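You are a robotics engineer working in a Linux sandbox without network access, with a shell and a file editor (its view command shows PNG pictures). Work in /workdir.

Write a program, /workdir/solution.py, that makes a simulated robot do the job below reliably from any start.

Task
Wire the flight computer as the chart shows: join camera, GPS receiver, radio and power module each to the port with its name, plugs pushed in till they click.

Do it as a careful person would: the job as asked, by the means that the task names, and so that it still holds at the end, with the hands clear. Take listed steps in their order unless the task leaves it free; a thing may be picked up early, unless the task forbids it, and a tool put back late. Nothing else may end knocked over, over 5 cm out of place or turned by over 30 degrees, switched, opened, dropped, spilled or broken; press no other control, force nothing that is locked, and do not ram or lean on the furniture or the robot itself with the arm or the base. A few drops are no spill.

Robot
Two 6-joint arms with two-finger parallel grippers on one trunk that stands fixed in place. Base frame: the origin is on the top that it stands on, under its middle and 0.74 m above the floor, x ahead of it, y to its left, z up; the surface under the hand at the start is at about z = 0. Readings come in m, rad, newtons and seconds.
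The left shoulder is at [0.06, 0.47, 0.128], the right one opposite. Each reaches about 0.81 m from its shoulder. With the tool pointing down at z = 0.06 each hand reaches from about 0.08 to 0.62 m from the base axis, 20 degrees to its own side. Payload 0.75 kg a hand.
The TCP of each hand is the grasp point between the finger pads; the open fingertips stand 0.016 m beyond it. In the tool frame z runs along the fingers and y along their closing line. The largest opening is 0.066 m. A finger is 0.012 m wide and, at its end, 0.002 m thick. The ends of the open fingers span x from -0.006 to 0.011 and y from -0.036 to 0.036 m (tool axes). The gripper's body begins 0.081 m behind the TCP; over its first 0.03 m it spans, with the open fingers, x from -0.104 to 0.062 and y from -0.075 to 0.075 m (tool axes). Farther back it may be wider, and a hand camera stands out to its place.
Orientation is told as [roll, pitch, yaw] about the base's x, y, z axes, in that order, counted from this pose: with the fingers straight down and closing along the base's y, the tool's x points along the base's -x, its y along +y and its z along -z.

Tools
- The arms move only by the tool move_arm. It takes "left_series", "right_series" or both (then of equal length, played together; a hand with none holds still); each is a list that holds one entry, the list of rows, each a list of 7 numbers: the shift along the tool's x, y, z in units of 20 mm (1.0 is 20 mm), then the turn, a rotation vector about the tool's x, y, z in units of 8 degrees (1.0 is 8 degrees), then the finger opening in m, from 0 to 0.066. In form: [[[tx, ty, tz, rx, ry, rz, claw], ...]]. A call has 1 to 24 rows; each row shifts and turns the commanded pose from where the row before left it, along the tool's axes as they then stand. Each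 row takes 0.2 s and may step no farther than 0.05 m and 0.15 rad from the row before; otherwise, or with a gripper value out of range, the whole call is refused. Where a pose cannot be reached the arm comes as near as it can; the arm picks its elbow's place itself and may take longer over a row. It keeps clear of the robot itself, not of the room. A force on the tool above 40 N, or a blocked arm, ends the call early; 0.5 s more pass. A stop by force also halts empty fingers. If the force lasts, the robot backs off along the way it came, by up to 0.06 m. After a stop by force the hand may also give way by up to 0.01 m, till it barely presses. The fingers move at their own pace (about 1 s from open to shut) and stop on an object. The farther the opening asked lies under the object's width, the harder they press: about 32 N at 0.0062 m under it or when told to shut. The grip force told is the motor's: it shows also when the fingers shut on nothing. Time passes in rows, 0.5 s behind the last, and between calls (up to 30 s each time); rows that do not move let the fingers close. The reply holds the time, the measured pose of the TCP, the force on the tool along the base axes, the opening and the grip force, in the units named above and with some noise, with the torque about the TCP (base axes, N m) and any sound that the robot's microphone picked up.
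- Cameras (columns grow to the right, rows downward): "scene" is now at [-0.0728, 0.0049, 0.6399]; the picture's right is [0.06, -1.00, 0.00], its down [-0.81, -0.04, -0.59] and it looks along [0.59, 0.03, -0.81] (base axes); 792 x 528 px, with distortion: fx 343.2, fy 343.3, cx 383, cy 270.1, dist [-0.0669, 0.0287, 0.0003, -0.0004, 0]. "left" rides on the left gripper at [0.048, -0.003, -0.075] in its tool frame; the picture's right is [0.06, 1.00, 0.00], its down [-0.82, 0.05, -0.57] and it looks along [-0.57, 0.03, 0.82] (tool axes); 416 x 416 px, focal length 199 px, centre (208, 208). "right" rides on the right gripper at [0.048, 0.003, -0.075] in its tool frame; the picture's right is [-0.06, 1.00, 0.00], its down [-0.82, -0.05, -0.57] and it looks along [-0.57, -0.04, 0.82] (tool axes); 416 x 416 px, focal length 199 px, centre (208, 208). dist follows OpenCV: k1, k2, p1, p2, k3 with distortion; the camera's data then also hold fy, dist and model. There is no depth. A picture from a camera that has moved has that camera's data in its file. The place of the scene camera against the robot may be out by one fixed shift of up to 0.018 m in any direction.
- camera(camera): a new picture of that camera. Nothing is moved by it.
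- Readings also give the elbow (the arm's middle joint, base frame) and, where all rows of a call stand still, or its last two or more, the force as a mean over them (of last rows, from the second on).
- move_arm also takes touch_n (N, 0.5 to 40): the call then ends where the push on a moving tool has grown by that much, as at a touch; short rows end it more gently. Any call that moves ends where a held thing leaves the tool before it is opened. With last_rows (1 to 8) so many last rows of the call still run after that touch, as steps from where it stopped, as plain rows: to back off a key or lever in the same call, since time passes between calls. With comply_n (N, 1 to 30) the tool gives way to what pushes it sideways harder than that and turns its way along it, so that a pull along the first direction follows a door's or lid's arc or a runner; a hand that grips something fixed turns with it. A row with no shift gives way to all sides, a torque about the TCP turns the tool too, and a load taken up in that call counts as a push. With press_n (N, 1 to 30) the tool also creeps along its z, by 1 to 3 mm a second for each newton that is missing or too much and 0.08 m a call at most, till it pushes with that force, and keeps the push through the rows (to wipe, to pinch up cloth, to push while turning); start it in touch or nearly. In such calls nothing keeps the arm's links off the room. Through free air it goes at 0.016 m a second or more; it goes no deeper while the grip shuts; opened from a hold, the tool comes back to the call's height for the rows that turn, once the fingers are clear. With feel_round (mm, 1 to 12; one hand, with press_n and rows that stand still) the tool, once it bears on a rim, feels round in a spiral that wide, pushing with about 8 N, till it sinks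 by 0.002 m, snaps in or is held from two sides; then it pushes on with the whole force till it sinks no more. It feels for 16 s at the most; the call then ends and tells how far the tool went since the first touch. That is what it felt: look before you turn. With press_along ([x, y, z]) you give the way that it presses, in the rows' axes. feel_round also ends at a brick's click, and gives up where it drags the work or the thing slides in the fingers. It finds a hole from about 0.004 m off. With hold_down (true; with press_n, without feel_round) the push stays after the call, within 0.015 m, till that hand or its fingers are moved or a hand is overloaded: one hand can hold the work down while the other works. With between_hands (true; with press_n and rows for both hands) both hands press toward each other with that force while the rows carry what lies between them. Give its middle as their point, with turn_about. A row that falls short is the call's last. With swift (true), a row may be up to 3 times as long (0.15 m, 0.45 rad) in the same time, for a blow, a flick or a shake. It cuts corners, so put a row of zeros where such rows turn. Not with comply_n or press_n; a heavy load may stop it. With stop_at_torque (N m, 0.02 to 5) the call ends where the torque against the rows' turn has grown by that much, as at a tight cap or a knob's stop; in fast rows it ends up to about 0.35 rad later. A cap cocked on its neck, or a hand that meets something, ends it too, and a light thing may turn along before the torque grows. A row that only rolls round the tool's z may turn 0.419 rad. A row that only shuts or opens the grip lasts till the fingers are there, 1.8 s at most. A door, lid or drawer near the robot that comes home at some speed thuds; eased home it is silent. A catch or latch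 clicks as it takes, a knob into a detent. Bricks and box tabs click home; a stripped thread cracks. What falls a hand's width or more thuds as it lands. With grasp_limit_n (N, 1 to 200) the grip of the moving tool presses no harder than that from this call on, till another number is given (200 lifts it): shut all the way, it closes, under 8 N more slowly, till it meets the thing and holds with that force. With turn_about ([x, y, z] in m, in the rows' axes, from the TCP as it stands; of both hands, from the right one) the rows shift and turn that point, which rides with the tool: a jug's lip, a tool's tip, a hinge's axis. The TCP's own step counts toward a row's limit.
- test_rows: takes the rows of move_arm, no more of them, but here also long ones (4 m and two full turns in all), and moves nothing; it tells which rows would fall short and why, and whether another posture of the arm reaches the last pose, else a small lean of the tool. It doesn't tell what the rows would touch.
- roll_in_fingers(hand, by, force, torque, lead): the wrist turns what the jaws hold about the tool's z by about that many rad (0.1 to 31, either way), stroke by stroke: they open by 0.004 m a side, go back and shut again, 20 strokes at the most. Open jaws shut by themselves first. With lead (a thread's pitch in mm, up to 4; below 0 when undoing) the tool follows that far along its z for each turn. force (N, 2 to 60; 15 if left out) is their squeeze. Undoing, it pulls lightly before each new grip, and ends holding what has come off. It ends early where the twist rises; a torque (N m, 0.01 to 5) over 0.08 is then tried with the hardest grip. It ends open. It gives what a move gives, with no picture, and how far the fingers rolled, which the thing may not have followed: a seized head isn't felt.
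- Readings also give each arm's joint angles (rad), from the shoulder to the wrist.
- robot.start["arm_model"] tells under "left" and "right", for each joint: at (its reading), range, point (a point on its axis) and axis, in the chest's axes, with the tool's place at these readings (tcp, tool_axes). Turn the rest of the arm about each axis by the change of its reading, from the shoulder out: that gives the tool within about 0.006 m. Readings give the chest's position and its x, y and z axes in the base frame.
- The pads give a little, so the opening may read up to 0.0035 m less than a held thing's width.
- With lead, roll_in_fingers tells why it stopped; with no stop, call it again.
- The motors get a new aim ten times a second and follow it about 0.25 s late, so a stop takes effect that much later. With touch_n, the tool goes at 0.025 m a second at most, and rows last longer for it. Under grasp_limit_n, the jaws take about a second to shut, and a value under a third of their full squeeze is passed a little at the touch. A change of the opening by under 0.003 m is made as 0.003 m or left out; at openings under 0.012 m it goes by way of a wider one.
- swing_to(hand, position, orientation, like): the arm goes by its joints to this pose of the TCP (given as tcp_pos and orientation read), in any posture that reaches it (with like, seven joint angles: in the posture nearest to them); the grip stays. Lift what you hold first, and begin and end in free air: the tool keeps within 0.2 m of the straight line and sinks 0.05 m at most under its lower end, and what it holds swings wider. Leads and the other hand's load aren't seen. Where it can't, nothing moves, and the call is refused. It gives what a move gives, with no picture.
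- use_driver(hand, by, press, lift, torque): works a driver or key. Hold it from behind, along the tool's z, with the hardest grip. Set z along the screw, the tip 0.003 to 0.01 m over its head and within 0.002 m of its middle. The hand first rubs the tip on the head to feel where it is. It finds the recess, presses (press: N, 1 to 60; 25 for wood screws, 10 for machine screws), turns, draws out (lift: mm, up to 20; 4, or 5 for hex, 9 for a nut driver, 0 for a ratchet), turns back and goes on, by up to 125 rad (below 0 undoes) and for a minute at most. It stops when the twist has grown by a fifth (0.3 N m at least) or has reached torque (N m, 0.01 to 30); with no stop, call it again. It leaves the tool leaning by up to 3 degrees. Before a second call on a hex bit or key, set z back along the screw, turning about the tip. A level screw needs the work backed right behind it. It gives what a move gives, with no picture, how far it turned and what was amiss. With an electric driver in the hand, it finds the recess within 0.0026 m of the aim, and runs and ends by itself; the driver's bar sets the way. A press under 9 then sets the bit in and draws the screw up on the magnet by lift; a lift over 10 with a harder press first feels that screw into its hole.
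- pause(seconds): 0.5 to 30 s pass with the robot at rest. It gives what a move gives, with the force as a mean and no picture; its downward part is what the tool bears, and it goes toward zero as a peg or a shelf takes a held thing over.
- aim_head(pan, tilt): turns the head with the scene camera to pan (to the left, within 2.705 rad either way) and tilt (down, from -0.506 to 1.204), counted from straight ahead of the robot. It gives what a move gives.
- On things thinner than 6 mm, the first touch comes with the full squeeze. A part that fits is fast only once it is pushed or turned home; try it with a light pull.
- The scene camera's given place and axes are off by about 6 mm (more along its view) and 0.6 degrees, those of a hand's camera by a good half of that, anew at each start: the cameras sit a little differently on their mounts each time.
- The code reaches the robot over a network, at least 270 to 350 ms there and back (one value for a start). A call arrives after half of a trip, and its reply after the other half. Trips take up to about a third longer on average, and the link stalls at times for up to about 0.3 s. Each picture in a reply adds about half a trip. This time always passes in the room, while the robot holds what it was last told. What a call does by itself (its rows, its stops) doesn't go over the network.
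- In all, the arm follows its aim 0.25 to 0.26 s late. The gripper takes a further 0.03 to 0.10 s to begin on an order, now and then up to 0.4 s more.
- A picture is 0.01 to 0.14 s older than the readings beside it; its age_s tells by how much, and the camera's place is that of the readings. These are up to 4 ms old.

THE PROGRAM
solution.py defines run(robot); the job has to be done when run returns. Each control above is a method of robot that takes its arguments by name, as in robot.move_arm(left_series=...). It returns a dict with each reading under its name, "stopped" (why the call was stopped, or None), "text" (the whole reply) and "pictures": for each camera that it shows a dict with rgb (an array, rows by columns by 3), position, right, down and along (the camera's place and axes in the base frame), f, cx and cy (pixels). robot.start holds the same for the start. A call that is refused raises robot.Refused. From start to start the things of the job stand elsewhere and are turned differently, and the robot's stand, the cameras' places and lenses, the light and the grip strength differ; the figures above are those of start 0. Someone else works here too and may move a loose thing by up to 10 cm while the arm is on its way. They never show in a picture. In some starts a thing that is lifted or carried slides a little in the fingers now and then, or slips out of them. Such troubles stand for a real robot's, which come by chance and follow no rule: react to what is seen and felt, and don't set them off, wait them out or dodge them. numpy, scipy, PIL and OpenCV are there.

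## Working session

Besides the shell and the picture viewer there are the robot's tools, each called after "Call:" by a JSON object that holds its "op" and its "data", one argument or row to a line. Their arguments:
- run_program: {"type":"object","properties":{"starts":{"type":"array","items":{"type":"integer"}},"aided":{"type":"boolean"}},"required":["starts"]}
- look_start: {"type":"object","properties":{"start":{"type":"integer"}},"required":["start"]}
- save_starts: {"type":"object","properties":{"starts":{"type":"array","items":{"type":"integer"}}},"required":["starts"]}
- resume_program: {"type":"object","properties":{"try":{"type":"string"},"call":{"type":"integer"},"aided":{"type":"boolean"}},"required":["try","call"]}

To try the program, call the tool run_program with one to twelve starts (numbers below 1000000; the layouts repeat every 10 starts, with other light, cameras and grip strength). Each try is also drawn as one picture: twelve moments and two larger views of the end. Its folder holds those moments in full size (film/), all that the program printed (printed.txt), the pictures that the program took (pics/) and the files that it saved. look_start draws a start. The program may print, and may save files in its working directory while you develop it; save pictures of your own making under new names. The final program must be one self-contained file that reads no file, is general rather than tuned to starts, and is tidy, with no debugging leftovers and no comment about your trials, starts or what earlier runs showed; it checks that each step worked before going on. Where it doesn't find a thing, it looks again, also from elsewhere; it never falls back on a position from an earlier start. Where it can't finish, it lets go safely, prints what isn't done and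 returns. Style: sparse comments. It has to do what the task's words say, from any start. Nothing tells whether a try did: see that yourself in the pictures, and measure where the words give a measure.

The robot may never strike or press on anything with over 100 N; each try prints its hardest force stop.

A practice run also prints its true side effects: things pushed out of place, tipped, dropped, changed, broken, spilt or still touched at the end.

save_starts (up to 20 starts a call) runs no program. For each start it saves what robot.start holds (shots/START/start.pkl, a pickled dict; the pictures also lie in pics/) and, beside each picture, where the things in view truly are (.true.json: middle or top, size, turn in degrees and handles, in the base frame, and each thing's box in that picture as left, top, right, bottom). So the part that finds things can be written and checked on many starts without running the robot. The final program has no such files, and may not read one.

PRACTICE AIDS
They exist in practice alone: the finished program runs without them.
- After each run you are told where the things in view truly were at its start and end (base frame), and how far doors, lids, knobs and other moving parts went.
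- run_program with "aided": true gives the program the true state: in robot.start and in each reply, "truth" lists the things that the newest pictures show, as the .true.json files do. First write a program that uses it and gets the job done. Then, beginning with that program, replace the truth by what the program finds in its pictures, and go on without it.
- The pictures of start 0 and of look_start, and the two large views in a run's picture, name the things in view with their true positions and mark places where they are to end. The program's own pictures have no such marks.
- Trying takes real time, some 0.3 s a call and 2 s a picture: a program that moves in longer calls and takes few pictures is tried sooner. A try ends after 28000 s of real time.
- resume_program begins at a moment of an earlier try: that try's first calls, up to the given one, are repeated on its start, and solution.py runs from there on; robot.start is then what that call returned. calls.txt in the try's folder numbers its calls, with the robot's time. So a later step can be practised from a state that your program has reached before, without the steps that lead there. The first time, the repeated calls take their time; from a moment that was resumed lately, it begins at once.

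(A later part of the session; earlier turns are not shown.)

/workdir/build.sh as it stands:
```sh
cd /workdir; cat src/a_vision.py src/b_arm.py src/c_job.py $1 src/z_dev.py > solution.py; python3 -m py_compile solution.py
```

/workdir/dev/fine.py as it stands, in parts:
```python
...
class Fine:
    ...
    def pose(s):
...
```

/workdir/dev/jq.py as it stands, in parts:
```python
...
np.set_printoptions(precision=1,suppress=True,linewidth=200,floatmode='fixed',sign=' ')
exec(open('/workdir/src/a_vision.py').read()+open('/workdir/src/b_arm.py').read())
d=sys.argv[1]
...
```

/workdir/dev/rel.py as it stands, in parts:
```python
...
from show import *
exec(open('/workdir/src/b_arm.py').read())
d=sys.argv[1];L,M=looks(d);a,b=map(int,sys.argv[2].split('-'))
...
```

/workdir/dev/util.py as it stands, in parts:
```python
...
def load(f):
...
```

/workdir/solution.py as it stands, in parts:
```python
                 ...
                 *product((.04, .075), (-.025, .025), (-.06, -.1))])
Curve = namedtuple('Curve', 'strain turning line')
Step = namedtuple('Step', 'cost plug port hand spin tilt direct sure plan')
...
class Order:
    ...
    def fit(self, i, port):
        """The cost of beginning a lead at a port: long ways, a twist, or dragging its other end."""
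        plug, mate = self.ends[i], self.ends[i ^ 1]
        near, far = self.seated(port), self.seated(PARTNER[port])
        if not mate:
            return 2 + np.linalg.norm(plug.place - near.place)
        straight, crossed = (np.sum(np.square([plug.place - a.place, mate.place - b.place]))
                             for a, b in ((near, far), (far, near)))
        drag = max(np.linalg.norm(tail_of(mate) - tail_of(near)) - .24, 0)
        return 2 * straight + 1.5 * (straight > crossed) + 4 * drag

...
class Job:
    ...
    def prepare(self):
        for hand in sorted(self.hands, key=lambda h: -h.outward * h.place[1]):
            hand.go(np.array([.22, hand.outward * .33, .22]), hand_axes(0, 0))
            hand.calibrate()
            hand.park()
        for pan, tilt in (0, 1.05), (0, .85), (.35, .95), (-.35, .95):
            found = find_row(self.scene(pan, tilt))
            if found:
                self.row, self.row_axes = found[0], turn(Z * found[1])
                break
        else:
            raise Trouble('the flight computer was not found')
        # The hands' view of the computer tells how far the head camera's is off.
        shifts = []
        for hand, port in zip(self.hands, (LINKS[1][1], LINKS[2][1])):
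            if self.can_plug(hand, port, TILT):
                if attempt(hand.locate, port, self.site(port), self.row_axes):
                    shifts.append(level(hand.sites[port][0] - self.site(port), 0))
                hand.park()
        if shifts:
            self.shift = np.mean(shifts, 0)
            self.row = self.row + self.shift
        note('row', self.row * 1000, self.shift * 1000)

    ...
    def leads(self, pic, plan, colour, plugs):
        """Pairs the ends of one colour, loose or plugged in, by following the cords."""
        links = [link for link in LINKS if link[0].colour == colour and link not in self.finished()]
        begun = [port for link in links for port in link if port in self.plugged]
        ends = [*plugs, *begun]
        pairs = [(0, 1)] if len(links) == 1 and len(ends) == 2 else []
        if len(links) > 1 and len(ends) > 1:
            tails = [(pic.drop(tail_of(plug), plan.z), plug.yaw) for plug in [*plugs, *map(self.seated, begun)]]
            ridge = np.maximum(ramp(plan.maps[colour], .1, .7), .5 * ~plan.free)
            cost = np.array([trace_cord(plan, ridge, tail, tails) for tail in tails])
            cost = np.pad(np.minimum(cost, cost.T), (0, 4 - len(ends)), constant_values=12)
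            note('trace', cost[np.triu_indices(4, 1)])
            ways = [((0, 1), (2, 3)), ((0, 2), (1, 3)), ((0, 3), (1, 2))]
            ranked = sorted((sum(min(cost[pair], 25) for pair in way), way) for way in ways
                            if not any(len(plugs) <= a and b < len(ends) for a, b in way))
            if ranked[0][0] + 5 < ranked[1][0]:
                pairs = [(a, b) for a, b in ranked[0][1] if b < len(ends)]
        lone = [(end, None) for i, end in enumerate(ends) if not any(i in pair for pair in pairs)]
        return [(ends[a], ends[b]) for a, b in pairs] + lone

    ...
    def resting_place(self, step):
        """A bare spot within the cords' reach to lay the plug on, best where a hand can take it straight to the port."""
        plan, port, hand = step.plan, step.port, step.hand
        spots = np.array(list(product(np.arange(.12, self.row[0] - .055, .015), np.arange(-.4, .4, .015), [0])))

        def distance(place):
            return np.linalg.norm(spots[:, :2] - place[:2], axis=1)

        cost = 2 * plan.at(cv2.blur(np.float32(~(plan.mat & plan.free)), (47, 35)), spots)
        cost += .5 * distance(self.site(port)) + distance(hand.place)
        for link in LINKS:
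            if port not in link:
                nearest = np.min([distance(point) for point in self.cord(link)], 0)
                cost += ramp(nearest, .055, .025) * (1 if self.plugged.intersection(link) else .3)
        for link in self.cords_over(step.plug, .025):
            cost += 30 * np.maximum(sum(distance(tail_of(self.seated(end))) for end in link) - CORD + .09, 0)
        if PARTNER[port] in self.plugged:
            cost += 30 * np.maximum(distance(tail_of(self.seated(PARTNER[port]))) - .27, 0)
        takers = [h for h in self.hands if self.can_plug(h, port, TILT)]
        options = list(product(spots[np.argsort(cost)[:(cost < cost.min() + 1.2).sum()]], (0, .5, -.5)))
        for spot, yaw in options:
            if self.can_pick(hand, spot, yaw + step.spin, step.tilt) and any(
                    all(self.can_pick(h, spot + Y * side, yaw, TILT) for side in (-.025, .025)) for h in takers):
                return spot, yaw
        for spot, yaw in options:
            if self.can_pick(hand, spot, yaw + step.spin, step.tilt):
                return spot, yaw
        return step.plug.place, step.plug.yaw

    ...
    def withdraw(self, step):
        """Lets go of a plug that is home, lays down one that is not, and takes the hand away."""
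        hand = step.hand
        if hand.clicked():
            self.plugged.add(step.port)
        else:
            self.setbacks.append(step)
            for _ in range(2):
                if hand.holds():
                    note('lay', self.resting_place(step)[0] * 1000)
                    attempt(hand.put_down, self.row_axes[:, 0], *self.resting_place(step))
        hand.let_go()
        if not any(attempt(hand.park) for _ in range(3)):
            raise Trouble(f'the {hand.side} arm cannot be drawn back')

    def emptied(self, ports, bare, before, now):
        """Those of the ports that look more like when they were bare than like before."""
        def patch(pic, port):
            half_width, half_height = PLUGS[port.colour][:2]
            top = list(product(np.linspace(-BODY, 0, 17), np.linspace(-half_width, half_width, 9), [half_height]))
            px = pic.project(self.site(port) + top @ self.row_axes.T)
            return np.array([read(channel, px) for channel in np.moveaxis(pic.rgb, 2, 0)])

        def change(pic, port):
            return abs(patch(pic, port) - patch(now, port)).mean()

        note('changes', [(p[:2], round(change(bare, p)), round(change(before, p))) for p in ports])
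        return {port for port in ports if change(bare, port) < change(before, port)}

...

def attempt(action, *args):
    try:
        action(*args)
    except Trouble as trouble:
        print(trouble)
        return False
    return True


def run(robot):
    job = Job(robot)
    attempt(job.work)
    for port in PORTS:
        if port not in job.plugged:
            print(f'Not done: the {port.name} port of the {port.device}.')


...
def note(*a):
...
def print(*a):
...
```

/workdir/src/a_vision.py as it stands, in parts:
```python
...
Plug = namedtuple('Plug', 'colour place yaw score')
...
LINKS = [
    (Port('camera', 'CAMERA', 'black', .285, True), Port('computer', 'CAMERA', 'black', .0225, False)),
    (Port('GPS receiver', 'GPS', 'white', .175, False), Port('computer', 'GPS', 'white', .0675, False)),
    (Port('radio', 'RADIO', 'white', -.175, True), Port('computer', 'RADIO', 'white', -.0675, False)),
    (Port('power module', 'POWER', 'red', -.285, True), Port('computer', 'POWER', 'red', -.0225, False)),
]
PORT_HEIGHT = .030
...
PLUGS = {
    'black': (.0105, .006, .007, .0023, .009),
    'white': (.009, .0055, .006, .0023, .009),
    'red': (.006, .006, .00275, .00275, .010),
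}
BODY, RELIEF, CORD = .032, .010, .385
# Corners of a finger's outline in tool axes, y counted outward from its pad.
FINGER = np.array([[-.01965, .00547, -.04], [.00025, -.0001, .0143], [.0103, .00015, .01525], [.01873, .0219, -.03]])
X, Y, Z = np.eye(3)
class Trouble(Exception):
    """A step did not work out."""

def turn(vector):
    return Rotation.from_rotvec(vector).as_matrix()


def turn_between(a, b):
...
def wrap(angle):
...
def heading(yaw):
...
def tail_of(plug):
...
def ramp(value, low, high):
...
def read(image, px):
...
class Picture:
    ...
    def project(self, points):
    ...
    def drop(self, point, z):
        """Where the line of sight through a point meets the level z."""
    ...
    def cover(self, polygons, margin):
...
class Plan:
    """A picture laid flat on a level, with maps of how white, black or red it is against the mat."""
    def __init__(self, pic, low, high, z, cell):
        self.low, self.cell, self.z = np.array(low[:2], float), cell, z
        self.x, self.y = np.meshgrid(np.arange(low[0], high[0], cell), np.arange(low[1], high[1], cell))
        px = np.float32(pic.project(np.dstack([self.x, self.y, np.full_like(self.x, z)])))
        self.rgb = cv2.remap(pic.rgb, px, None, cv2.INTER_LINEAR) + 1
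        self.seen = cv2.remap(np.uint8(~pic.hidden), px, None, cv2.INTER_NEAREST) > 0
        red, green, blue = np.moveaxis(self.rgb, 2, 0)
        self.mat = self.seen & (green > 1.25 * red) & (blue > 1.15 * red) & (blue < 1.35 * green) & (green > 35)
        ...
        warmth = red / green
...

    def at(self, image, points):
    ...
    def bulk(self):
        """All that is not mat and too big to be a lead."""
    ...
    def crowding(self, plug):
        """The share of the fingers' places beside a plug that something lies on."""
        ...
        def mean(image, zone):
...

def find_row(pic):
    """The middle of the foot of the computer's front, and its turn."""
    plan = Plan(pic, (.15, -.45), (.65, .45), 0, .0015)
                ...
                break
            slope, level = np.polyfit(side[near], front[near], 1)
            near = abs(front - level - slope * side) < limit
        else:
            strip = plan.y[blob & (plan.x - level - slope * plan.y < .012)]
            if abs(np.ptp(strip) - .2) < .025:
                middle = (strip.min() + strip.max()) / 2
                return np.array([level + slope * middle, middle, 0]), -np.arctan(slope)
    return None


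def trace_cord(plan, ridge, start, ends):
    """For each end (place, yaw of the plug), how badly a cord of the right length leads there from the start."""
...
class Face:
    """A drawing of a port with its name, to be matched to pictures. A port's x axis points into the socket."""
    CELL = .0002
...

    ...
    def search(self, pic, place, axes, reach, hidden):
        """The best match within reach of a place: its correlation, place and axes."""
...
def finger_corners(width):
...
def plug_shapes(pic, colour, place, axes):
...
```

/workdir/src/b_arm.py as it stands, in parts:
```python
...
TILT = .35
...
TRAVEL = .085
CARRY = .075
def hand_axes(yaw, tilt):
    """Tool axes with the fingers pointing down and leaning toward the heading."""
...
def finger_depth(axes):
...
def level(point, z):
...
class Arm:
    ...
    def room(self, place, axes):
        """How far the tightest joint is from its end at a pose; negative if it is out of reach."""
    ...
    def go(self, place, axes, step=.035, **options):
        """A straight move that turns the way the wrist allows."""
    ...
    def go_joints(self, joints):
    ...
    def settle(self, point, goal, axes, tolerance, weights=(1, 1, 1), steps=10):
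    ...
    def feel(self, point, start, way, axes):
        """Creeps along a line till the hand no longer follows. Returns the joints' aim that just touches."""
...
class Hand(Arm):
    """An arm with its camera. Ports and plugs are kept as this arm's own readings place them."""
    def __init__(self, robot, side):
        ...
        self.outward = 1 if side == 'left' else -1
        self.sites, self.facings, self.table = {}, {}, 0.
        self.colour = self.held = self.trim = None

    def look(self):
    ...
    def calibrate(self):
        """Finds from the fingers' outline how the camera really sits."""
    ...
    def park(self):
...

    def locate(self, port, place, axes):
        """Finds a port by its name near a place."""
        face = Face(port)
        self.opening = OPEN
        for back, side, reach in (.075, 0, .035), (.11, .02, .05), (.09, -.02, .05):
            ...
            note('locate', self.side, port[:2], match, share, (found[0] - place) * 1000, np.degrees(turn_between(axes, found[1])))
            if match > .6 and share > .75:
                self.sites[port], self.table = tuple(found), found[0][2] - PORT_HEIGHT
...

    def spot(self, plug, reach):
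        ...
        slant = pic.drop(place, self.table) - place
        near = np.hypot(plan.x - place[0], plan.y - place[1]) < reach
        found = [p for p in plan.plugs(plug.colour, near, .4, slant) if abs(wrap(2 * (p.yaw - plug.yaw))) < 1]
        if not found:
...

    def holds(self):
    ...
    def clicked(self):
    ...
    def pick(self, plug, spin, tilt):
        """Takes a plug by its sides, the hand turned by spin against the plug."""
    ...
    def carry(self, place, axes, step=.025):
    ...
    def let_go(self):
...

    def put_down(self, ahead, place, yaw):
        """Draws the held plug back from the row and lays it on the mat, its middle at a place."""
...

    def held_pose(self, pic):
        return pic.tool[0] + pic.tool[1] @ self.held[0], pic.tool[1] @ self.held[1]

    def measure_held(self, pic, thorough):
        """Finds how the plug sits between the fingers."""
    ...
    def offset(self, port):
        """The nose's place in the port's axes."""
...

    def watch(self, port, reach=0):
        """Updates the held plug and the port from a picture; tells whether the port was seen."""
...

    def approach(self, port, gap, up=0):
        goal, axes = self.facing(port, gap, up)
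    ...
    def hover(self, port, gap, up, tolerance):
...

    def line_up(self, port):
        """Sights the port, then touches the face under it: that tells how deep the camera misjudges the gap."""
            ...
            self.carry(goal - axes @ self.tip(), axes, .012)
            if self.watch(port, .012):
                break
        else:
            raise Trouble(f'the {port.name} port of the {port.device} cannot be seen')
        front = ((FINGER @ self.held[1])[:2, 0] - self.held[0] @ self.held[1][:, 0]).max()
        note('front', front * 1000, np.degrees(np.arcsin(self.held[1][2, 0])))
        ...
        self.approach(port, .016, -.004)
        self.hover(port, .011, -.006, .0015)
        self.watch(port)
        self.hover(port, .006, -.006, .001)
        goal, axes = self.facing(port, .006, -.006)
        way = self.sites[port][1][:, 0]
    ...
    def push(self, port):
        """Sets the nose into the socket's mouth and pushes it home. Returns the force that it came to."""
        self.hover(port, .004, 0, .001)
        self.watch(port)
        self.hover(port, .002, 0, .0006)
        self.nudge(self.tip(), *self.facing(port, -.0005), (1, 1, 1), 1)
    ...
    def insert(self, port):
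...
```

```bash
cd /workdir && cp -r src dev/src_022 && python3 - <<'E'
import re
p='src/b_arm.py';s=open(p).read()
def rep(a,b,cnt=1):
    global s
    assert s.count(a)>=1,a
    s=s.replace(a,b) if cnt==0 else s.replace(a,b,cnt)
rep("if match > .6 and share > .75:","if match > .6 and share > .6:")
rep("""        self.sites, self.facings, self.table = {}, {}, 0.
        self.colour = self.held = self.trim = None
""","""        self.sites, self.facings, self.table = {}, {}, 0.
        self.row = self.colour = self.held = self.trim = None
""")
rep("""        near = np.hypot(plan.x - place[0], plan.y - place[1]) < reach
""","""        near = (np.hypot(plan.x - place[0], plan.y - place[1]) < reach) & (self.row.beyond(plan.points) < -.01)
""")
a=s.index("    def put_down(");b=s.index("    def held_pose(")
s=s[:a]+'''    def bring(self, place, yaw, height):
        """Draws the held plug back from the row and takes it over a place, level."""
        if self.place[2] > self.table + .03:
            self.carry(self.aim[0] - self.row.axes[:, 0] * .025, self.aim[1], .008)
        self.carry(level(self.aim[0], self.table + height), self.aim[1], .02)
        axes = turn(Z * yaw) @ self.held[1].T
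        self.carry(level(place - axes @ self.held_middle(), self.table + height), axes)

    def lower(self):
        axes = self.aim[1]
        low = self.table + max(PLUGS[self.colour][1] - axes[2] @ self.held_middle(), finger_depth(axes))
        self.carry(level(self.aim[0], low + .02), axes, .015)
        self.settle(np.zeros(3), level(self.place, low + .006), axes, .002, (.3, .3, 1), 4)
        self.go_joints(self.feel(np.zeros(3), level(self.place, low), -Z, axes))

    def held_middle(self):
        return self.held[0] - self.held[1][:, 0] * BODY / 2

'''+s[b:]
a=s.index("    def watch(");b=s.index("    def approach(")
s=s[:a]+'''    def watch(self, port, afresh=False):
        """Updates the held plug and the port from a picture. Returns how far that shifts the nose across."""
        pic, face, (place, axes), before = self.look(), Face(port), self.sites[port], self.offset(port)
        self.measure_held(pic, afresh)
        hidden = pic.hidden | pic.cover(plug_shapes(pic, self.colour, *self.held_pose(pic)), 3)
        fits = [] if afresh else [face.fit(pic, place, axes, (place, self.facings[port], .002, .008), hidden)]
        if afresh or fits[0][0] < .78:
            start = face.search(pic, place, axes, .012, hidden)[1]
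            fits.append(face.fit(pic, start, axes, (place, self.facings[port], .012 if afresh else .004, .008), hidden))
        share, *found = max(fits, key=lambda fit: fit[0])
        note('sight', share, (found[0] - place) * 1000, np.degrees(turn_between(axes, found[1])), len(fits), fits[0][0])
        if share < .55:
            raise Trouble(f'the {port.name} port of the {port.device} cannot be seen')
        self.sites[port] = tuple(found)
        note('at', self.offset(port) * 1000)
        return np.linalg.norm((self.offset(port) - before)[1:])

'''+s[b:]
rep('''    def line_up(self, port):''','''    def align(self, port, gap, up, tolerance):
        """Hovers and looks till the picture bears out the readings."""
        for _ in range(3):
            self.hover(port, gap, up, tolerance)
            if self.watch(port) < tolerance + .001:
                return

    def line_up(self, port):''')
rep('''            if self.watch(port, .012):
                break
        else:
            raise Trouble(f'the {port.name} port of the {port.device} cannot be seen')
''','''            if attempt(self.watch, port, True):
                break
        else:
            raise Trouble(f'the {self.colour} plug could not be lined up')
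''')
rep('''        self.hover(port, .011, -.006, .0015)
        self.watch(port)
''','''        self.align(port, .011, -.006, .0015)
''')
rep('''        self.hover(port, .004, 0, .001)
        self.watch(port)
''','''        self.align(port, .004, 0, .001)
''')
rep('''                self.watch(port)
                self.let_go()
''','''                note('home', attempt(self.watch, port))
                self.let_go()
''')
open(p,'w').write(s)

p='src/a_vision.py';s=open(p).read()
rep('''def turn(vector):''','''def attempt(action, *args):
    try:
        action(*args)
    except Trouble as trouble:
        print(trouble)
        return False
    return True


def turn(vector):''')
rep('''        px = np.float32(pic.project(np.dstack([self.x, self.y, np.full_like(self.x, z)])))
''','''        self.points = np.dstack([self.x, self.y, np.full_like(self.x, z)])
        px = np.float32(pic.project(self.points))
''')
rep('''def find_row(pic):
    """The middle of the foot of the computer's front, and its turn."""''','''class Row:
    """The screwed-down devices, placed by the middle of the foot of the computer's front."""

    def __init__(self, place, yaw):
        self.place, self.yaw, self.axes = place, yaw, turn(Z * yaw)

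    def beyond(self, points):
        return (points - self.place) @ self.axes[:, 0]

    def site(self, port):
        return self.place + self.axes @ (0, port.offset, PORT_HEIGHT)

    def seated(self, port):
        return Plug(port.colour, self.site(port) - self.axes[:, 0] * BODY / 2, self.yaw, 1)


def find_row(pic):''')
rep("return np.array([level + slope * middle, middle, 0]), -np.arctan(slope)","return Row(np.array([foot + slope * middle, middle, 0]), -np.arctan(slope))")
rep("slope, level = np.polyfit","slope, foot = np.polyfit")
rep("abs(front - level - slope * side)","abs(front - foot - slope * side)")
rep("(plan.x - level - slope * plan.y < .012)","(plan.x - foot - slope * plan.y < .012)")
open(p,'w').write(s)
E
cat > src/c_job.py <<'E'


PORTS = [port for link in LINKS for port in link]
PARTNER = {a: b for link in LINKS for a, b in (link, link[::-1])}
# Corners of the gripper's body and of its camera, in tool axes.
HULL = np.array([*product((-.104, -.02, .062), (-.075, 0, .075), (-.081, -.11)),
                 *product((.04, .075), (-.025, .025), (-.06, -.1))])
Curve = namedtuple('Curve', 'strain turning line')
Step = namedtuple('Step', 'cost doubt end plug port hand spin tilt direct order plan')


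def cord_curve(a, b, turning):
    """The least bent cord between two plugs that turns about so far in all."""
    s = (np.arange(60) + .5) / 60
    waves = np.sin(np.pi * np.outer(s, (1, 2, 3)))
    turning += wrap(b.yaw - a.yaw - np.pi - turning)

    def yaws(shape):
        return a.yaw + np.pi + turning * s + waves @ shape

    def line(shape):
        return tail_of(a)[:2] + np.cumsum([np.cos(yaws(shape)), np.sin(yaws(shape))], 1).T * CORD / len(s)

    fit = least_squares(lambda shape: np.r_[100 * (line(shape)[-1] - tail_of(b)[:2]), np.diff(yaws(shape))],
                        np.zeros(3), method='lm')
    return Curve(fit.cost, turning, line(fit.x))


def resting_curve(a, b):
    return min((cord_curve(a, b, turning) for turning in (np.pi, -np.pi)), key=lambda curve: curve.strain)


def clearances(line, plug):
    spine = plug.place[:2] + np.outer((-.01, .005, .02), heading(plug.yaw)[:2])
    return np.linalg.norm(line[:, None] - spine, axis=2).min(1)


class Order:
    """Rates the orders of work. A plug lifted from under a cord may pull that cord out of its port.

    Ends 2n and 2n + 1 belong to lead n; each is a loose plug, a port with a plug in it, or unknown.
    A state tells for each end which port it is in."""

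    def __init__(self, ends, row):
        self.ends, self.row = ends, row
        self.now = tuple(end if isinstance(end, Port) else None for end in ends)
        self.unmatched = {port.colour for i, port in enumerate(self.now) if port and not ends[i ^ 1]}
        self.curve, self.gap, self.fit, self.rest = map(cache, (self.curve, self.gap, self.fit, self.rest))

    def sure(self, i):
        return bool(self.ends[i ^ 1]) or self.ends[i].colour not in self.unmatched

    def pair(self, items, lead):
        return items[2 * lead:2 * lead + 2]

    def loose(self, state):
        return [i for i, end in enumerate(self.ends) if end and not state[i]]

    def curve(self, lead, ports):
        plugs = [self.row.seated(port) if port else end for port, end in zip(ports, self.pair(self.ends, lead))]
        now = self.pair(self.now, lead)
        return resting_curve(*plugs) if ports == now else cord_curve(*plugs, self.curve(lead, now).turning)

    def gap(self, i, lead, ports):
        """How far a loose plug lies from the cord of a lead, its own tail aside."""
        if not all(self.pair(self.ends, lead)):
            return 1
        gaps = clearances(self.curve(lead, ports).line, self.ends[i])
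        return (gaps if i // 2 != lead else gaps[:-22] if i % 2 else gaps[22:]).min()

    def cords_near(self, i, state):
        """The gaps between a loose plug and the cords that hang from a port, by lead."""
        return {lead: self.gap(i, lead, self.pair(state, lead)) for lead in range(len(state) // 2)
                if any(self.pair(state, lead))}

    def plugs_near(self, lead, state):
        """The gaps between a lead's cord and the loose plugs of other leads, by end."""
        return {i: self.gap(i, lead, self.pair(state, lead)) for i in self.loose(state) if i // 2 != lead}

    def burden(self, lead, state):
        return sum(.5 * ramp(gap, .035, .02) for gap in self.plugs_near(lead, state).values())

    def fit(self, i, port):
        """The cost of beginning a lead at a port: long ways, a twist, or dragging its other end."""
        plug, mate = self.ends[i], self.ends[i ^ 1]
        near, far = self.row.seated(port), self.row.seated(PARTNER[port])
        if not mate:
            return 2 + np.linalg.norm(plug.place - near.place)
        straight, crossed = (np.sum(np.square([plug.place - a.place, mate.place - b.place]))
                             for a, b in ((near, far), (far, near)))
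        drag = max(np.linalg.norm(tail_of(mate) - tail_of(near)) - .24, 0)
        return 2 * straight + 1.5 * (straight > crossed) + 4 * drag

    def moves(self, state):
        for i in self.loose(state):
            covered = sum(ramp(gap, .035, .01) * (1 if lead == i // 2 else .15)
                          for lead, gap in self.cords_near(i, state).items())
            if state[i ^ 1]:
                costs = {PARTNER[state[i ^ 1]]: 0}
            else:
                costs = {port: self.fit(i, port) for port in PORTS if port.colour == self.ends[i].colour
                         and port not in state and (PARTNER[port] not in state or not self.sure(i))}
            for port, cost in costs.items():
                after = (*state[:i], port, *state[i + 1:])
                yield cost + covered + self.burden(i // 2, after), i, port, after

    def rest(self, state):
        return min((cost + self.rest(after) for cost, _, _, after in self.moves(state)), default=0)

    def tethers(self, i):
        """The tails of seated plugs that a loose plug may pull on, each with the length of cord between."""
        found = [(self.now[i ^ 1], CORD - .08)]
        for lead, gap in self.cords_near(i, self.now).items():
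            if gap < .025 and lead != i // 2:
                ports = self.pair(self.now, lead)
                length = clearances(self.curve(lead, ports).line, self.ends[i]).argmin() * CORD / 60
                found += zip(ports, (length, CORD - length))
        return [(tail_of(self.row.seated(port)), length) for port, length in found if port]

    def pinned(self, i):
        return any(gap < .012 and lead != i // 2 for lead, gap in self.cords_near(i, self.now).items())

    def outlook(self, i, plug):
        """The cost of all that is left if an end is laid down elsewhere."""
        other = Order([*self.ends[:i], plug, *self.ends[i + 1:]], self.row)
        return other.rest(other.now) + other.burden(i // 2, other.now)


class Job:
    def __init__(self, robot):
        self.robot = robot
        self.hands = [Hand(robot, 'left'), Hand(robot, 'right')]
        self.plugged, self.setbacks = set(), []
        self.row, self.shift = None, np.zeros(3)

    def scene(self, pan=0, tilt=1.05):
        self.robot.aim_head(pan=pan, tilt=tilt)
        pic = Picture(self.robot.camera(camera='scene')['pictures']['scene'])
        pic.place += self.shift
        return pic

    def prepare(self):
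        for hand in sorted(self.hands, key=lambda h: -h.outward * h.place[1]):
            hand.go(np.array([.22, hand.outward * .33, .22]), hand_axes(0, 0))
            hand.calibrate()
            hand.park()
        for pan, tilt in (0, 1.05), (0, .85), (.35, .95), (-.35, .95):
            self.row = find_row(self.scene(pan, tilt))
            if self.row:
                break
        else:
            raise Trouble('the flight computer was not found')
        # The hands' view of the computer tells how far the head camera's is off.
        shifts = []
        for hand, port in zip(self.hands, (LINKS[1][1], LINKS[2][1])):
            hand.row = self.row
            if self.can_plug(hand, port, TILT):
                if attempt(hand.locate, port):
                    shifts.append(level(hand.sites[port][0] - self.row.site(port), 0))
                hand.park()
        if shifts:
            self.shift = np.mean(shifts, 0)
            self.row.place += self.shift
        note('row', self.row.place * 1000, self.shift * 1000)

    def views(self, pic):
        yield pic
        for pan in .4, -.4:
            yield self.scene(pan, 1.15)
        for hand in self.hands:
            there = attempt(hand.go, np.array([self.row.place[0] - .15, hand.outward * .18, .2]), hand_axes(0, -.3))
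            pic = hand.look()
            hand.park()
            if there:
                yield pic

    def setbacks_at(self, plug):
        return [step for step in self.setbacks if np.linalg.norm(step.plug.place - plug.place) < .02]

    def loose_plugs(self, pic, plan, colour):
        allowed = plan.free.copy()
        barred = [pic.drop(self.row.site(port) - self.row.axes[:, 0] * .022, plan.z) for port in self.plugged]
        barred += [step.plug.place for step in self.setbacks
                   if len(self.setbacks_at(step.plug)) > (5 if step.plug.score > PLAIN else 1)]
        for place in barred:
            allowed &= np.hypot(plan.x - place[0], plan.y - place[1]) > .022
        count = sum(port.colour == colour and port not in self.plugged for port in PORTS)
        return plan.plugs(colour, allowed, .45)[:count] if count else []

    def leads(self, pic, plan, colour):
        """Pairs the ends of one colour, loose or plugged in, by following the cords."""
        plugs = self.loose_plugs(pic, plan, colour)
        note('loose', colour, [round(float(p.score), 2) for p in plugs])
        done = [link for link in LINKS if link[0].colour == colour and self.plugged.issuperset(link)]
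        links = [link for link in LINKS if link[0].colour == colour and link not in done]
        begun = [port for link in links for port in link if port in self.plugged]
        ends = [*plugs, *begun]
        pairs = [(0, 1)] if len(links) == 1 and len(ends) == 2 else []
        if len(links) > 1 and len(ends) > 1:
            tails = [(pic.drop(tail_of(plug), plan.z), plug.yaw) for plug in [*plugs, *map(self.row.seated, begun)]]
            ridge = np.maximum(ramp(plan.maps[colour], .1, .7), .5 * ~plan.free)
            cost = np.array([trace_cord(plan, ridge, tail, tails) for tail in tails])
            cost = np.pad(np.minimum(cost, cost.T), (0, 4 - len(ends)), constant_values=12)
            note('trace', cost[np.triu_indices(4, 1)])
            ways = [((0, 1), (2, 3)), ((0, 2), (1, 3)), ((0, 3), (1, 2))]
            ranked = sorted((sum(min(cost[pair], 25) for pair in way), way) for way in ways
                            if not any(len(plugs) <= a and b < len(ends) for a, b in way))
            if ranked[0][0] + 5 < ranked[1][0]:
                pairs = [(a, b) for a, b in ranked[0][1] if b < len(ends)]
        lone = [(end, None) for i, end in enumerate(ends) if not any(i in pair for pair in pairs)]
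        return done + [(ends[a], ends[b]) for a, b in pairs] + lone

    def clear(self, place, axes):
        """Whether the gripper keeps off the devices, the mast and the mat at a pose."""
        body, fingers = (place + points @ axes.T for points in (HULL, np.concatenate(finger_corners(.036))))
        floor = np.select([self.row.beyond(body) > .012, self.row.beyond(body) > -.012], [.122, .07], .025)
        return ((body[:, 2] > floor).all() and (np.hypot(*body[:, :2].T) > .055).all()
                and (self.row.beyond(fingers) < 0).all())

    def can_pick(self, hand, place, yaw, tilt):
        axes = hand_axes(yaw, tilt)
        return (self.clear(level(place, .018), axes)
                and all(hand.room(level(place, z), axes) > .04 for z in (.015, TRAVEL)))

    def can_plug(self, hand, port, tilt):
        return all(hand.room(self.row.site(port) + self.row.axes @ way, self.row.axes @ hand_axes(0, tilt)) > .04
                   for way in ((0, 0, .012), (-.075, 0, .055)))

    def choose(self, pic):
        """The best next step that a picture shows. A step that is not direct only lays the plug elsewhere."""
        plan = Plan(pic, (-.12, -.62), (self.row.place[0] + .08, .62), .007, .0015)
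        plan.free = (self.row.beyond(plan.points) < -.008) & (plan.x > -.05) & (abs(plan.y) < .52) & ~plan.bulk()
        order = Order([end for colour in PLUGS for lead in self.leads(pic, plan, colour) for end in lead], self.row)
        unseen = len(PORTS) - len(self.plugged) - sum(order.ends[i].score > PLAIN for i in order.loose(order.now))
        steps, afters = [], {}
        for cost, i, port, afters[i, port] in order.moves(order.now):
            plug, tries = order.ends[i], self.setbacks_at(order.ends[i])
            doubt = unseen + 2 * (not order.sure(i)) + 10 * max(PLAIN - plug.score, 0)
            cost += order.rest(afters[i, port]) + plan.crowding(plug) + .2 * len(tries)
            free = order.sure(i) and (len(tries) > 1 or not order.pinned(i))
            for hand, spin, tilt in product(self.hands, (0, np.pi), (TILT, .2, 0, -.25)):
                if self.can_pick(hand, plug.place, plug.yaw + spin, tilt):
                    direct = free and spin == 0 and tilt > .1 and self.can_plug(hand, port, tilt)
                    lever = abs(hand.pivots[1, 1] - (self.row.site(port) if direct else plug.place)[1])
                    repeats = sum((s.hand, s.spin, s.tilt) == (hand, spin, tilt) for s in tries)
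                    repeats += direct * .5 * sum((s.hand, s.port, s.direct) == (hand, port, True) for s in self.setbacks)
                    effort = .3 * (lever + repeats + TILT - tilt) + .4 * (not direct) + .1 * spin
                    steps.append(Step(cost + effort, doubt, i, plug, port, hand, spin, tilt, direct, order, plan))
        steps.sort(key=lambda step: step.cost + 3 * step.doubt)
        note('costs', 'x:%.2f' % min([s.cost for s in steps] + [99]), unseen)
        if steps and steps[0].direct:
            # A plug that the cord would come to lie on is moved aside first.
            gaps = order.plugs_near(steps[0].end // 2, afters[steps[0].end, steps[0].port])
            for step in steps:
                moved = sum(s.plug.colour == step.plug.colour and not s.direct for s in self.setbacks)
                if gaps.get(step.end, 1) < .02 and step.plug.score > PLAIN and moved < 3:
                    return step._replace(direct=False)
        return steps[0] if steps else None

    def next_step(self, pic):
        steps = []
        for step in filter(None, map(self.choose, self.views(pic))):
            steps.append(step)
            if not step.doubt:
                break
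        return min(steps, key=lambda step: step.doubt, default=None)

    def resting_place(self, step):
        """A bare spot within the cords' reach to lay the plug on, best where a hand can take it straight to the port."""
        plan, order, hand = step.plan, step.order, step.hand
        spots = np.array(list(product(np.arange(.12, self.row.place[0] - .055, .015), np.arange(-.4, .4, .015), [0])))

        def distance(place):
            return np.linalg.norm(spots[:, :2] - place[:2], axis=1)

        cost = 2 * plan.at(cv2.blur(np.float32(~(plan.mat & plan.free)), (47, 35)), spots)
        cost += .5 * distance(self.row.site(step.port)) + distance(hand.place)
        for link in LINKS:
            if step.port not in link:
                nearest = np.min([distance(point) for point in resting_curve(*map(self.row.seated, link)).line], 0)
                cost += ramp(nearest, .055, .025) * (1 if self.plugged.intersection(link) else .3)
        for tail, length in order.tethers(step.end):
            cost += 30 * np.maximum(distance(tail) - length + .03, 0)
        takers, options = [h for h in self.hands if self.can_plug(h, step.port, TILT)], []
        for i, yaw in product(np.argsort(cost)[:(cost < cost.min() + 1.2).sum()], (0, .5, -.5)):
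            spot = level(spots[i], step.plug.place[2])
            if (len(options) < 14 and all(np.linalg.norm(spot - other) > .028 for _, other, _ in options)
                    and self.can_pick(hand, spot, yaw + step.spin, step.tilt)):
                handy = any(all(self.can_pick(h, spot + Y * y, yaw, TILT) for y in (-.025, .025)) for h in takers)
                outlook = order.outlook(step.end, step.plug._replace(place=spot, yaw=yaw))
                options.append((cost[i] + outlook + 1.5 * (not handy), spot, yaw))
        return min(options, key=lambda option: option[0], default=(0, step.plug.place, step.plug.yaw))[1:]

    def connect(self, step):
        hand, port = step.hand, step.port
        note('connect', step.plug.colour, step.plug.place * 1000, np.degrees(step.plug.yaw), port[:2], hand.side, step.spin, step.tilt, step.direct)
        if step.direct and port not in hand.sites:
            hand.locate(port)
        hand.pick(step.plug, step.spin, step.tilt)
        if step.direct:
            hand.insert(port)

    def withdraw(self, step):
        """Lets go of a plug that is home, lays down one that is not, and takes the hand away."""
        hand = step.hand
        if hand.clicked():
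            self.plugged.add(step.port)
        else:
            self.setbacks.append(step)
            if hand.holds():
                height = .04 if not step.direct and step.order.pinned(step.end) else CARRY
                place, yaw = self.resting_place(step)
                note('lay', place * 1000)
                attempt(hand.bring, place, yaw, height)
            if hand.holds():
                attempt(hand.lower)
        hand.let_go()
        if not any(attempt(hand.park) for _ in range(3)):
            raise Trouble(f'the {hand.side} arm cannot be drawn back')

    def emptied(self, ports, bare, before, now):
        """Those of the ports that look more like when they were bare than like before."""
        def patch(pic, port):
            half_width, half_height = PLUGS[port.colour][:2]
            top = list(product(np.linspace(-BODY, 0, 17), np.linspace(-half_width, half_width, 9), [half_height]))
            px = pic.project(self.row.site(port) + top @ self.row.axes.T)
            return np.array([read(channel, px) for channel in np.moveaxis(pic.rgb, 2, 0)])

        def change(pic, port):
            return abs(patch(pic, port) - patch(now, port)).mean()

        note('changes', [(p[:2], round(change(bare, p)), round(change(before, p))) for p in ports])
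        return {port for port in ports if change(bare, port) < change(before, port)}

    def work(self):
        self.prepare()
        bare = pic = self.scene()
        for _ in range(36):
            step = len(self.plugged) < len(PORTS) and self.next_step(pic)
            if not step:
                return
            earlier, step.hand.heard = set(self.plugged), ''
            attempt(self.connect, step)
            self.withdraw(step)
            before, pic = pic, self.scene()
            if 'pop' in step.hand.heard:
                self.plugged -= self.emptied(earlier, bare, before, pic)


def run(robot):
    job = Job(robot)
    attempt(job.work)
    for port in PORTS:
        if port not in job.plugged:
            print(f'Not done: the {port.name} port of the {port.device}.')
E
python3 - <<'E'
p='/workdir/src/b_arm.py';s=open(p).read()
a='''    def locate(self, port, place, axes):
        """Finds a port by its name near a place."""
        face = Face(port)
'''
assert a in s
s=s.replace(a,'''    def locate(self, port):
        """Finds a port by its name."""
        face, place, axes = Face(port), self.row.site(port), self.row.axes
''')
open(p,'w').write(s)
p='/workdir/src/a_vision.py';s=open(p).read()
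s=s.replace("BODY, RELIEF, CORD = .032, .010, .385\n","BODY, RELIEF, CORD = .032, .010, .385\nPLAIN = .7  # the score from which a plug counts as plainly seen\n")
open(p,'w').write(s)
E
sh build.sh
cat > dev/planv.py <<'E'
import sys; sys.path[:0]=['/workdir/dev','/workdir']
import os,time; os.chdir('/tmp')
from util import *
import solution as S
class Rb:
    def __init__(s,st): s.start=st
for d in sorted(glob.glob('/workdir/runs/013_start*')):
    fs=sorted(glob.glob(d+'/pics/*scene.png'));raw=load(fs[1]);pic=S.Picture(raw)
    st=pickle.load(open('/workdir/shots/%s/start.pkl'%d[-1],'rb'))
    j=S.Job(Rb(st));j.row=S.find_row(pic)
    t=time.time();step=j.choose(pic);t1=time.time()-t;o=step.order;st=o.now;out=[]
    while True:
        m=[(c+o.rest(a),c,i,p,a) for c,i,p,a in o.moves(st)]
        if not m: break
        _,c,i,p,a=min(m,key=lambda x:x[0]);g=min(list(o.plugs_near(i//2,a).values())+[1])
        out.append('%s%.0f>%s.%s %.2f%s'%(o.ends[i].colour[0],o.ends[i].place[1]*1000,p.device[:3],p.name[:3],c,' g%.0f'%(g*1000) if g<.035 else ''));st=a
    step.hand.place=step.plug.place;t=time.time();r=j.resting_place(step)
    print(d[-1],'%.1fs %.1fs'%(t1,time.time()-t),'%.2f'%o.rest(o.now),step.direct,step.doubt,(step.plug.place*1000).round()[:2],(r[0]*1000).round()[:2],r[1],'\n   ',' | '.join(out))
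E
python3 dev/planv.py
```

```text
0 3.4s 9.9s 0.37 True 0 [ 278. -116.] [ 315. -205.] 0 
    w-116>rad.RAD 0.18 g34 | w13>com.RAD 0.00 | w75>com.GPS 0.06 | b-51>com.CAM 0.06 | w187>GPS.GPS 0.00 | b76>cam.CAM 0.00 | r-162>com.POW 0.06 | r-292>pow.POW 0.00
1 3.1s 8.6s 0.93 True 0 [246.  99.] [255. -55.] 0 
    b99>com.CAM 0.04 | w158>com.GPS 0.12 | b229>cam.CAM 0.00 | w259>GPS.GPS 0.00 | r-182>pow.POW 0.11 | w40>com.RAD 0.52 g12 | r-62>com.POW 0.14 | w-91>rad.RAD 0.00
2 3.1s 8.5s 0.45 True 0 [270. 264.] [300. 140.] 0 
    w-20>com.RAD 0.03 | b64>com.CAM 0.07 | b190>cam.CAM 0.00 | w264>com.GPS 0.27 | w388>GPS.GPS 0.00 | w-128>rad.RAD 0.00 | r-192>pow.POW 0.08 | r-65>com.POW 0.00
3 3.6s 8.5s 0.37 True 0 [360.  60.] [375.  20.] 0 
    b132>com.CAM 0.09 | w222>com.GPS 0.11 | b264>cam.CAM 0.00 | w340>GPS.GPS 0.00 | w-64>rad.RAD 0.03 | w60>com.RAD 0.00 | r-246>pow.POW 0.13 | r-117>com.POW 0.00
4 3.2s 9.1s 0.84 True 0 [ 192. -228.] [ 255. -235.] 0 
    b4>com.CAM 0.05 | w47>com.GPS 0.05 | b129>cam.CAM 0.50 g6 | w-119>com.RAD 0.05 | w-228>rad.RAD 0.00 | w181>GPS.GPS 0.15 | r-308>pow.POW 0.03 | r-173>com.POW 0.00
5 3.5s 8.8s 0.91 True 0 [ 326. -122.] [ 240. -160.] 0 
    w-122>com.RAD 0.26 g29 | w25>com.GPS 0.50 g28 | b-74>com.CAM 0.08 | b58>cam.CAM 0.00 | w155>GPS.GPS 0.00 | r-207>com.POW 0.08 | w-257>rad.RAD 0.00 | r-342>pow.POW 0.00
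6 3.6s 9.3s 0.97 True 0 [290.   4.] [315. -40.] 0 
    w267>GPS.GPS 0.10 | w142>com.GPS 0.43 g22 | b138>com.CAM 0.11 | b264>cam.CAM 0.00 | w4>com.RAD 0.04 | w-119>rad.RAD 0.16 g30 | r-282>pow.POW 0.11 | r-167>com.POW 0.03
7 3.2s 11.5s 0.88 True 0 [ 258. -318.] [ 300. -355.] 0 
    b-6>com.CAM 0.07 | w56>com.GPS 0.07 | b123>cam.CAM 0.50 g5 | w-278>rad.RAD 0.01 | w187>GPS.GPS 0.15 | r-318>pow.POW 0.07 | r-202>com.POW 0.00 | w-147>com.RAD 0.00
8 4.7s 13.7s 0.72 True 0 [ 282. -190.] [ 345. -190.] 0 
    b40>com.CAM 0.04 | b170>cam.CAM 0.00 | w-190>rad.RAD 0.03 | w-76>com.RAD 0.00 | w217>GPS.GPS 0.03 | w87>com.GPS 0.00 | r-276>com.POW 0.63 | r-381>pow.POW 0.00
9 6.0s 14.7s 1.53 True 0 [194. 142.] [300. 140.] 0 
    w-23>com.RAD 0.02 | w-153>rad.RAD 0.00 | w142>com.GPS 0.59 g20 | b88>com.CAM 0.12 | b219>cam.CAM 0.50 g5 | w267>GPS.GPS 0.15 | r-320>pow.POW 0.14 | r-191>com.POW 0.00
```

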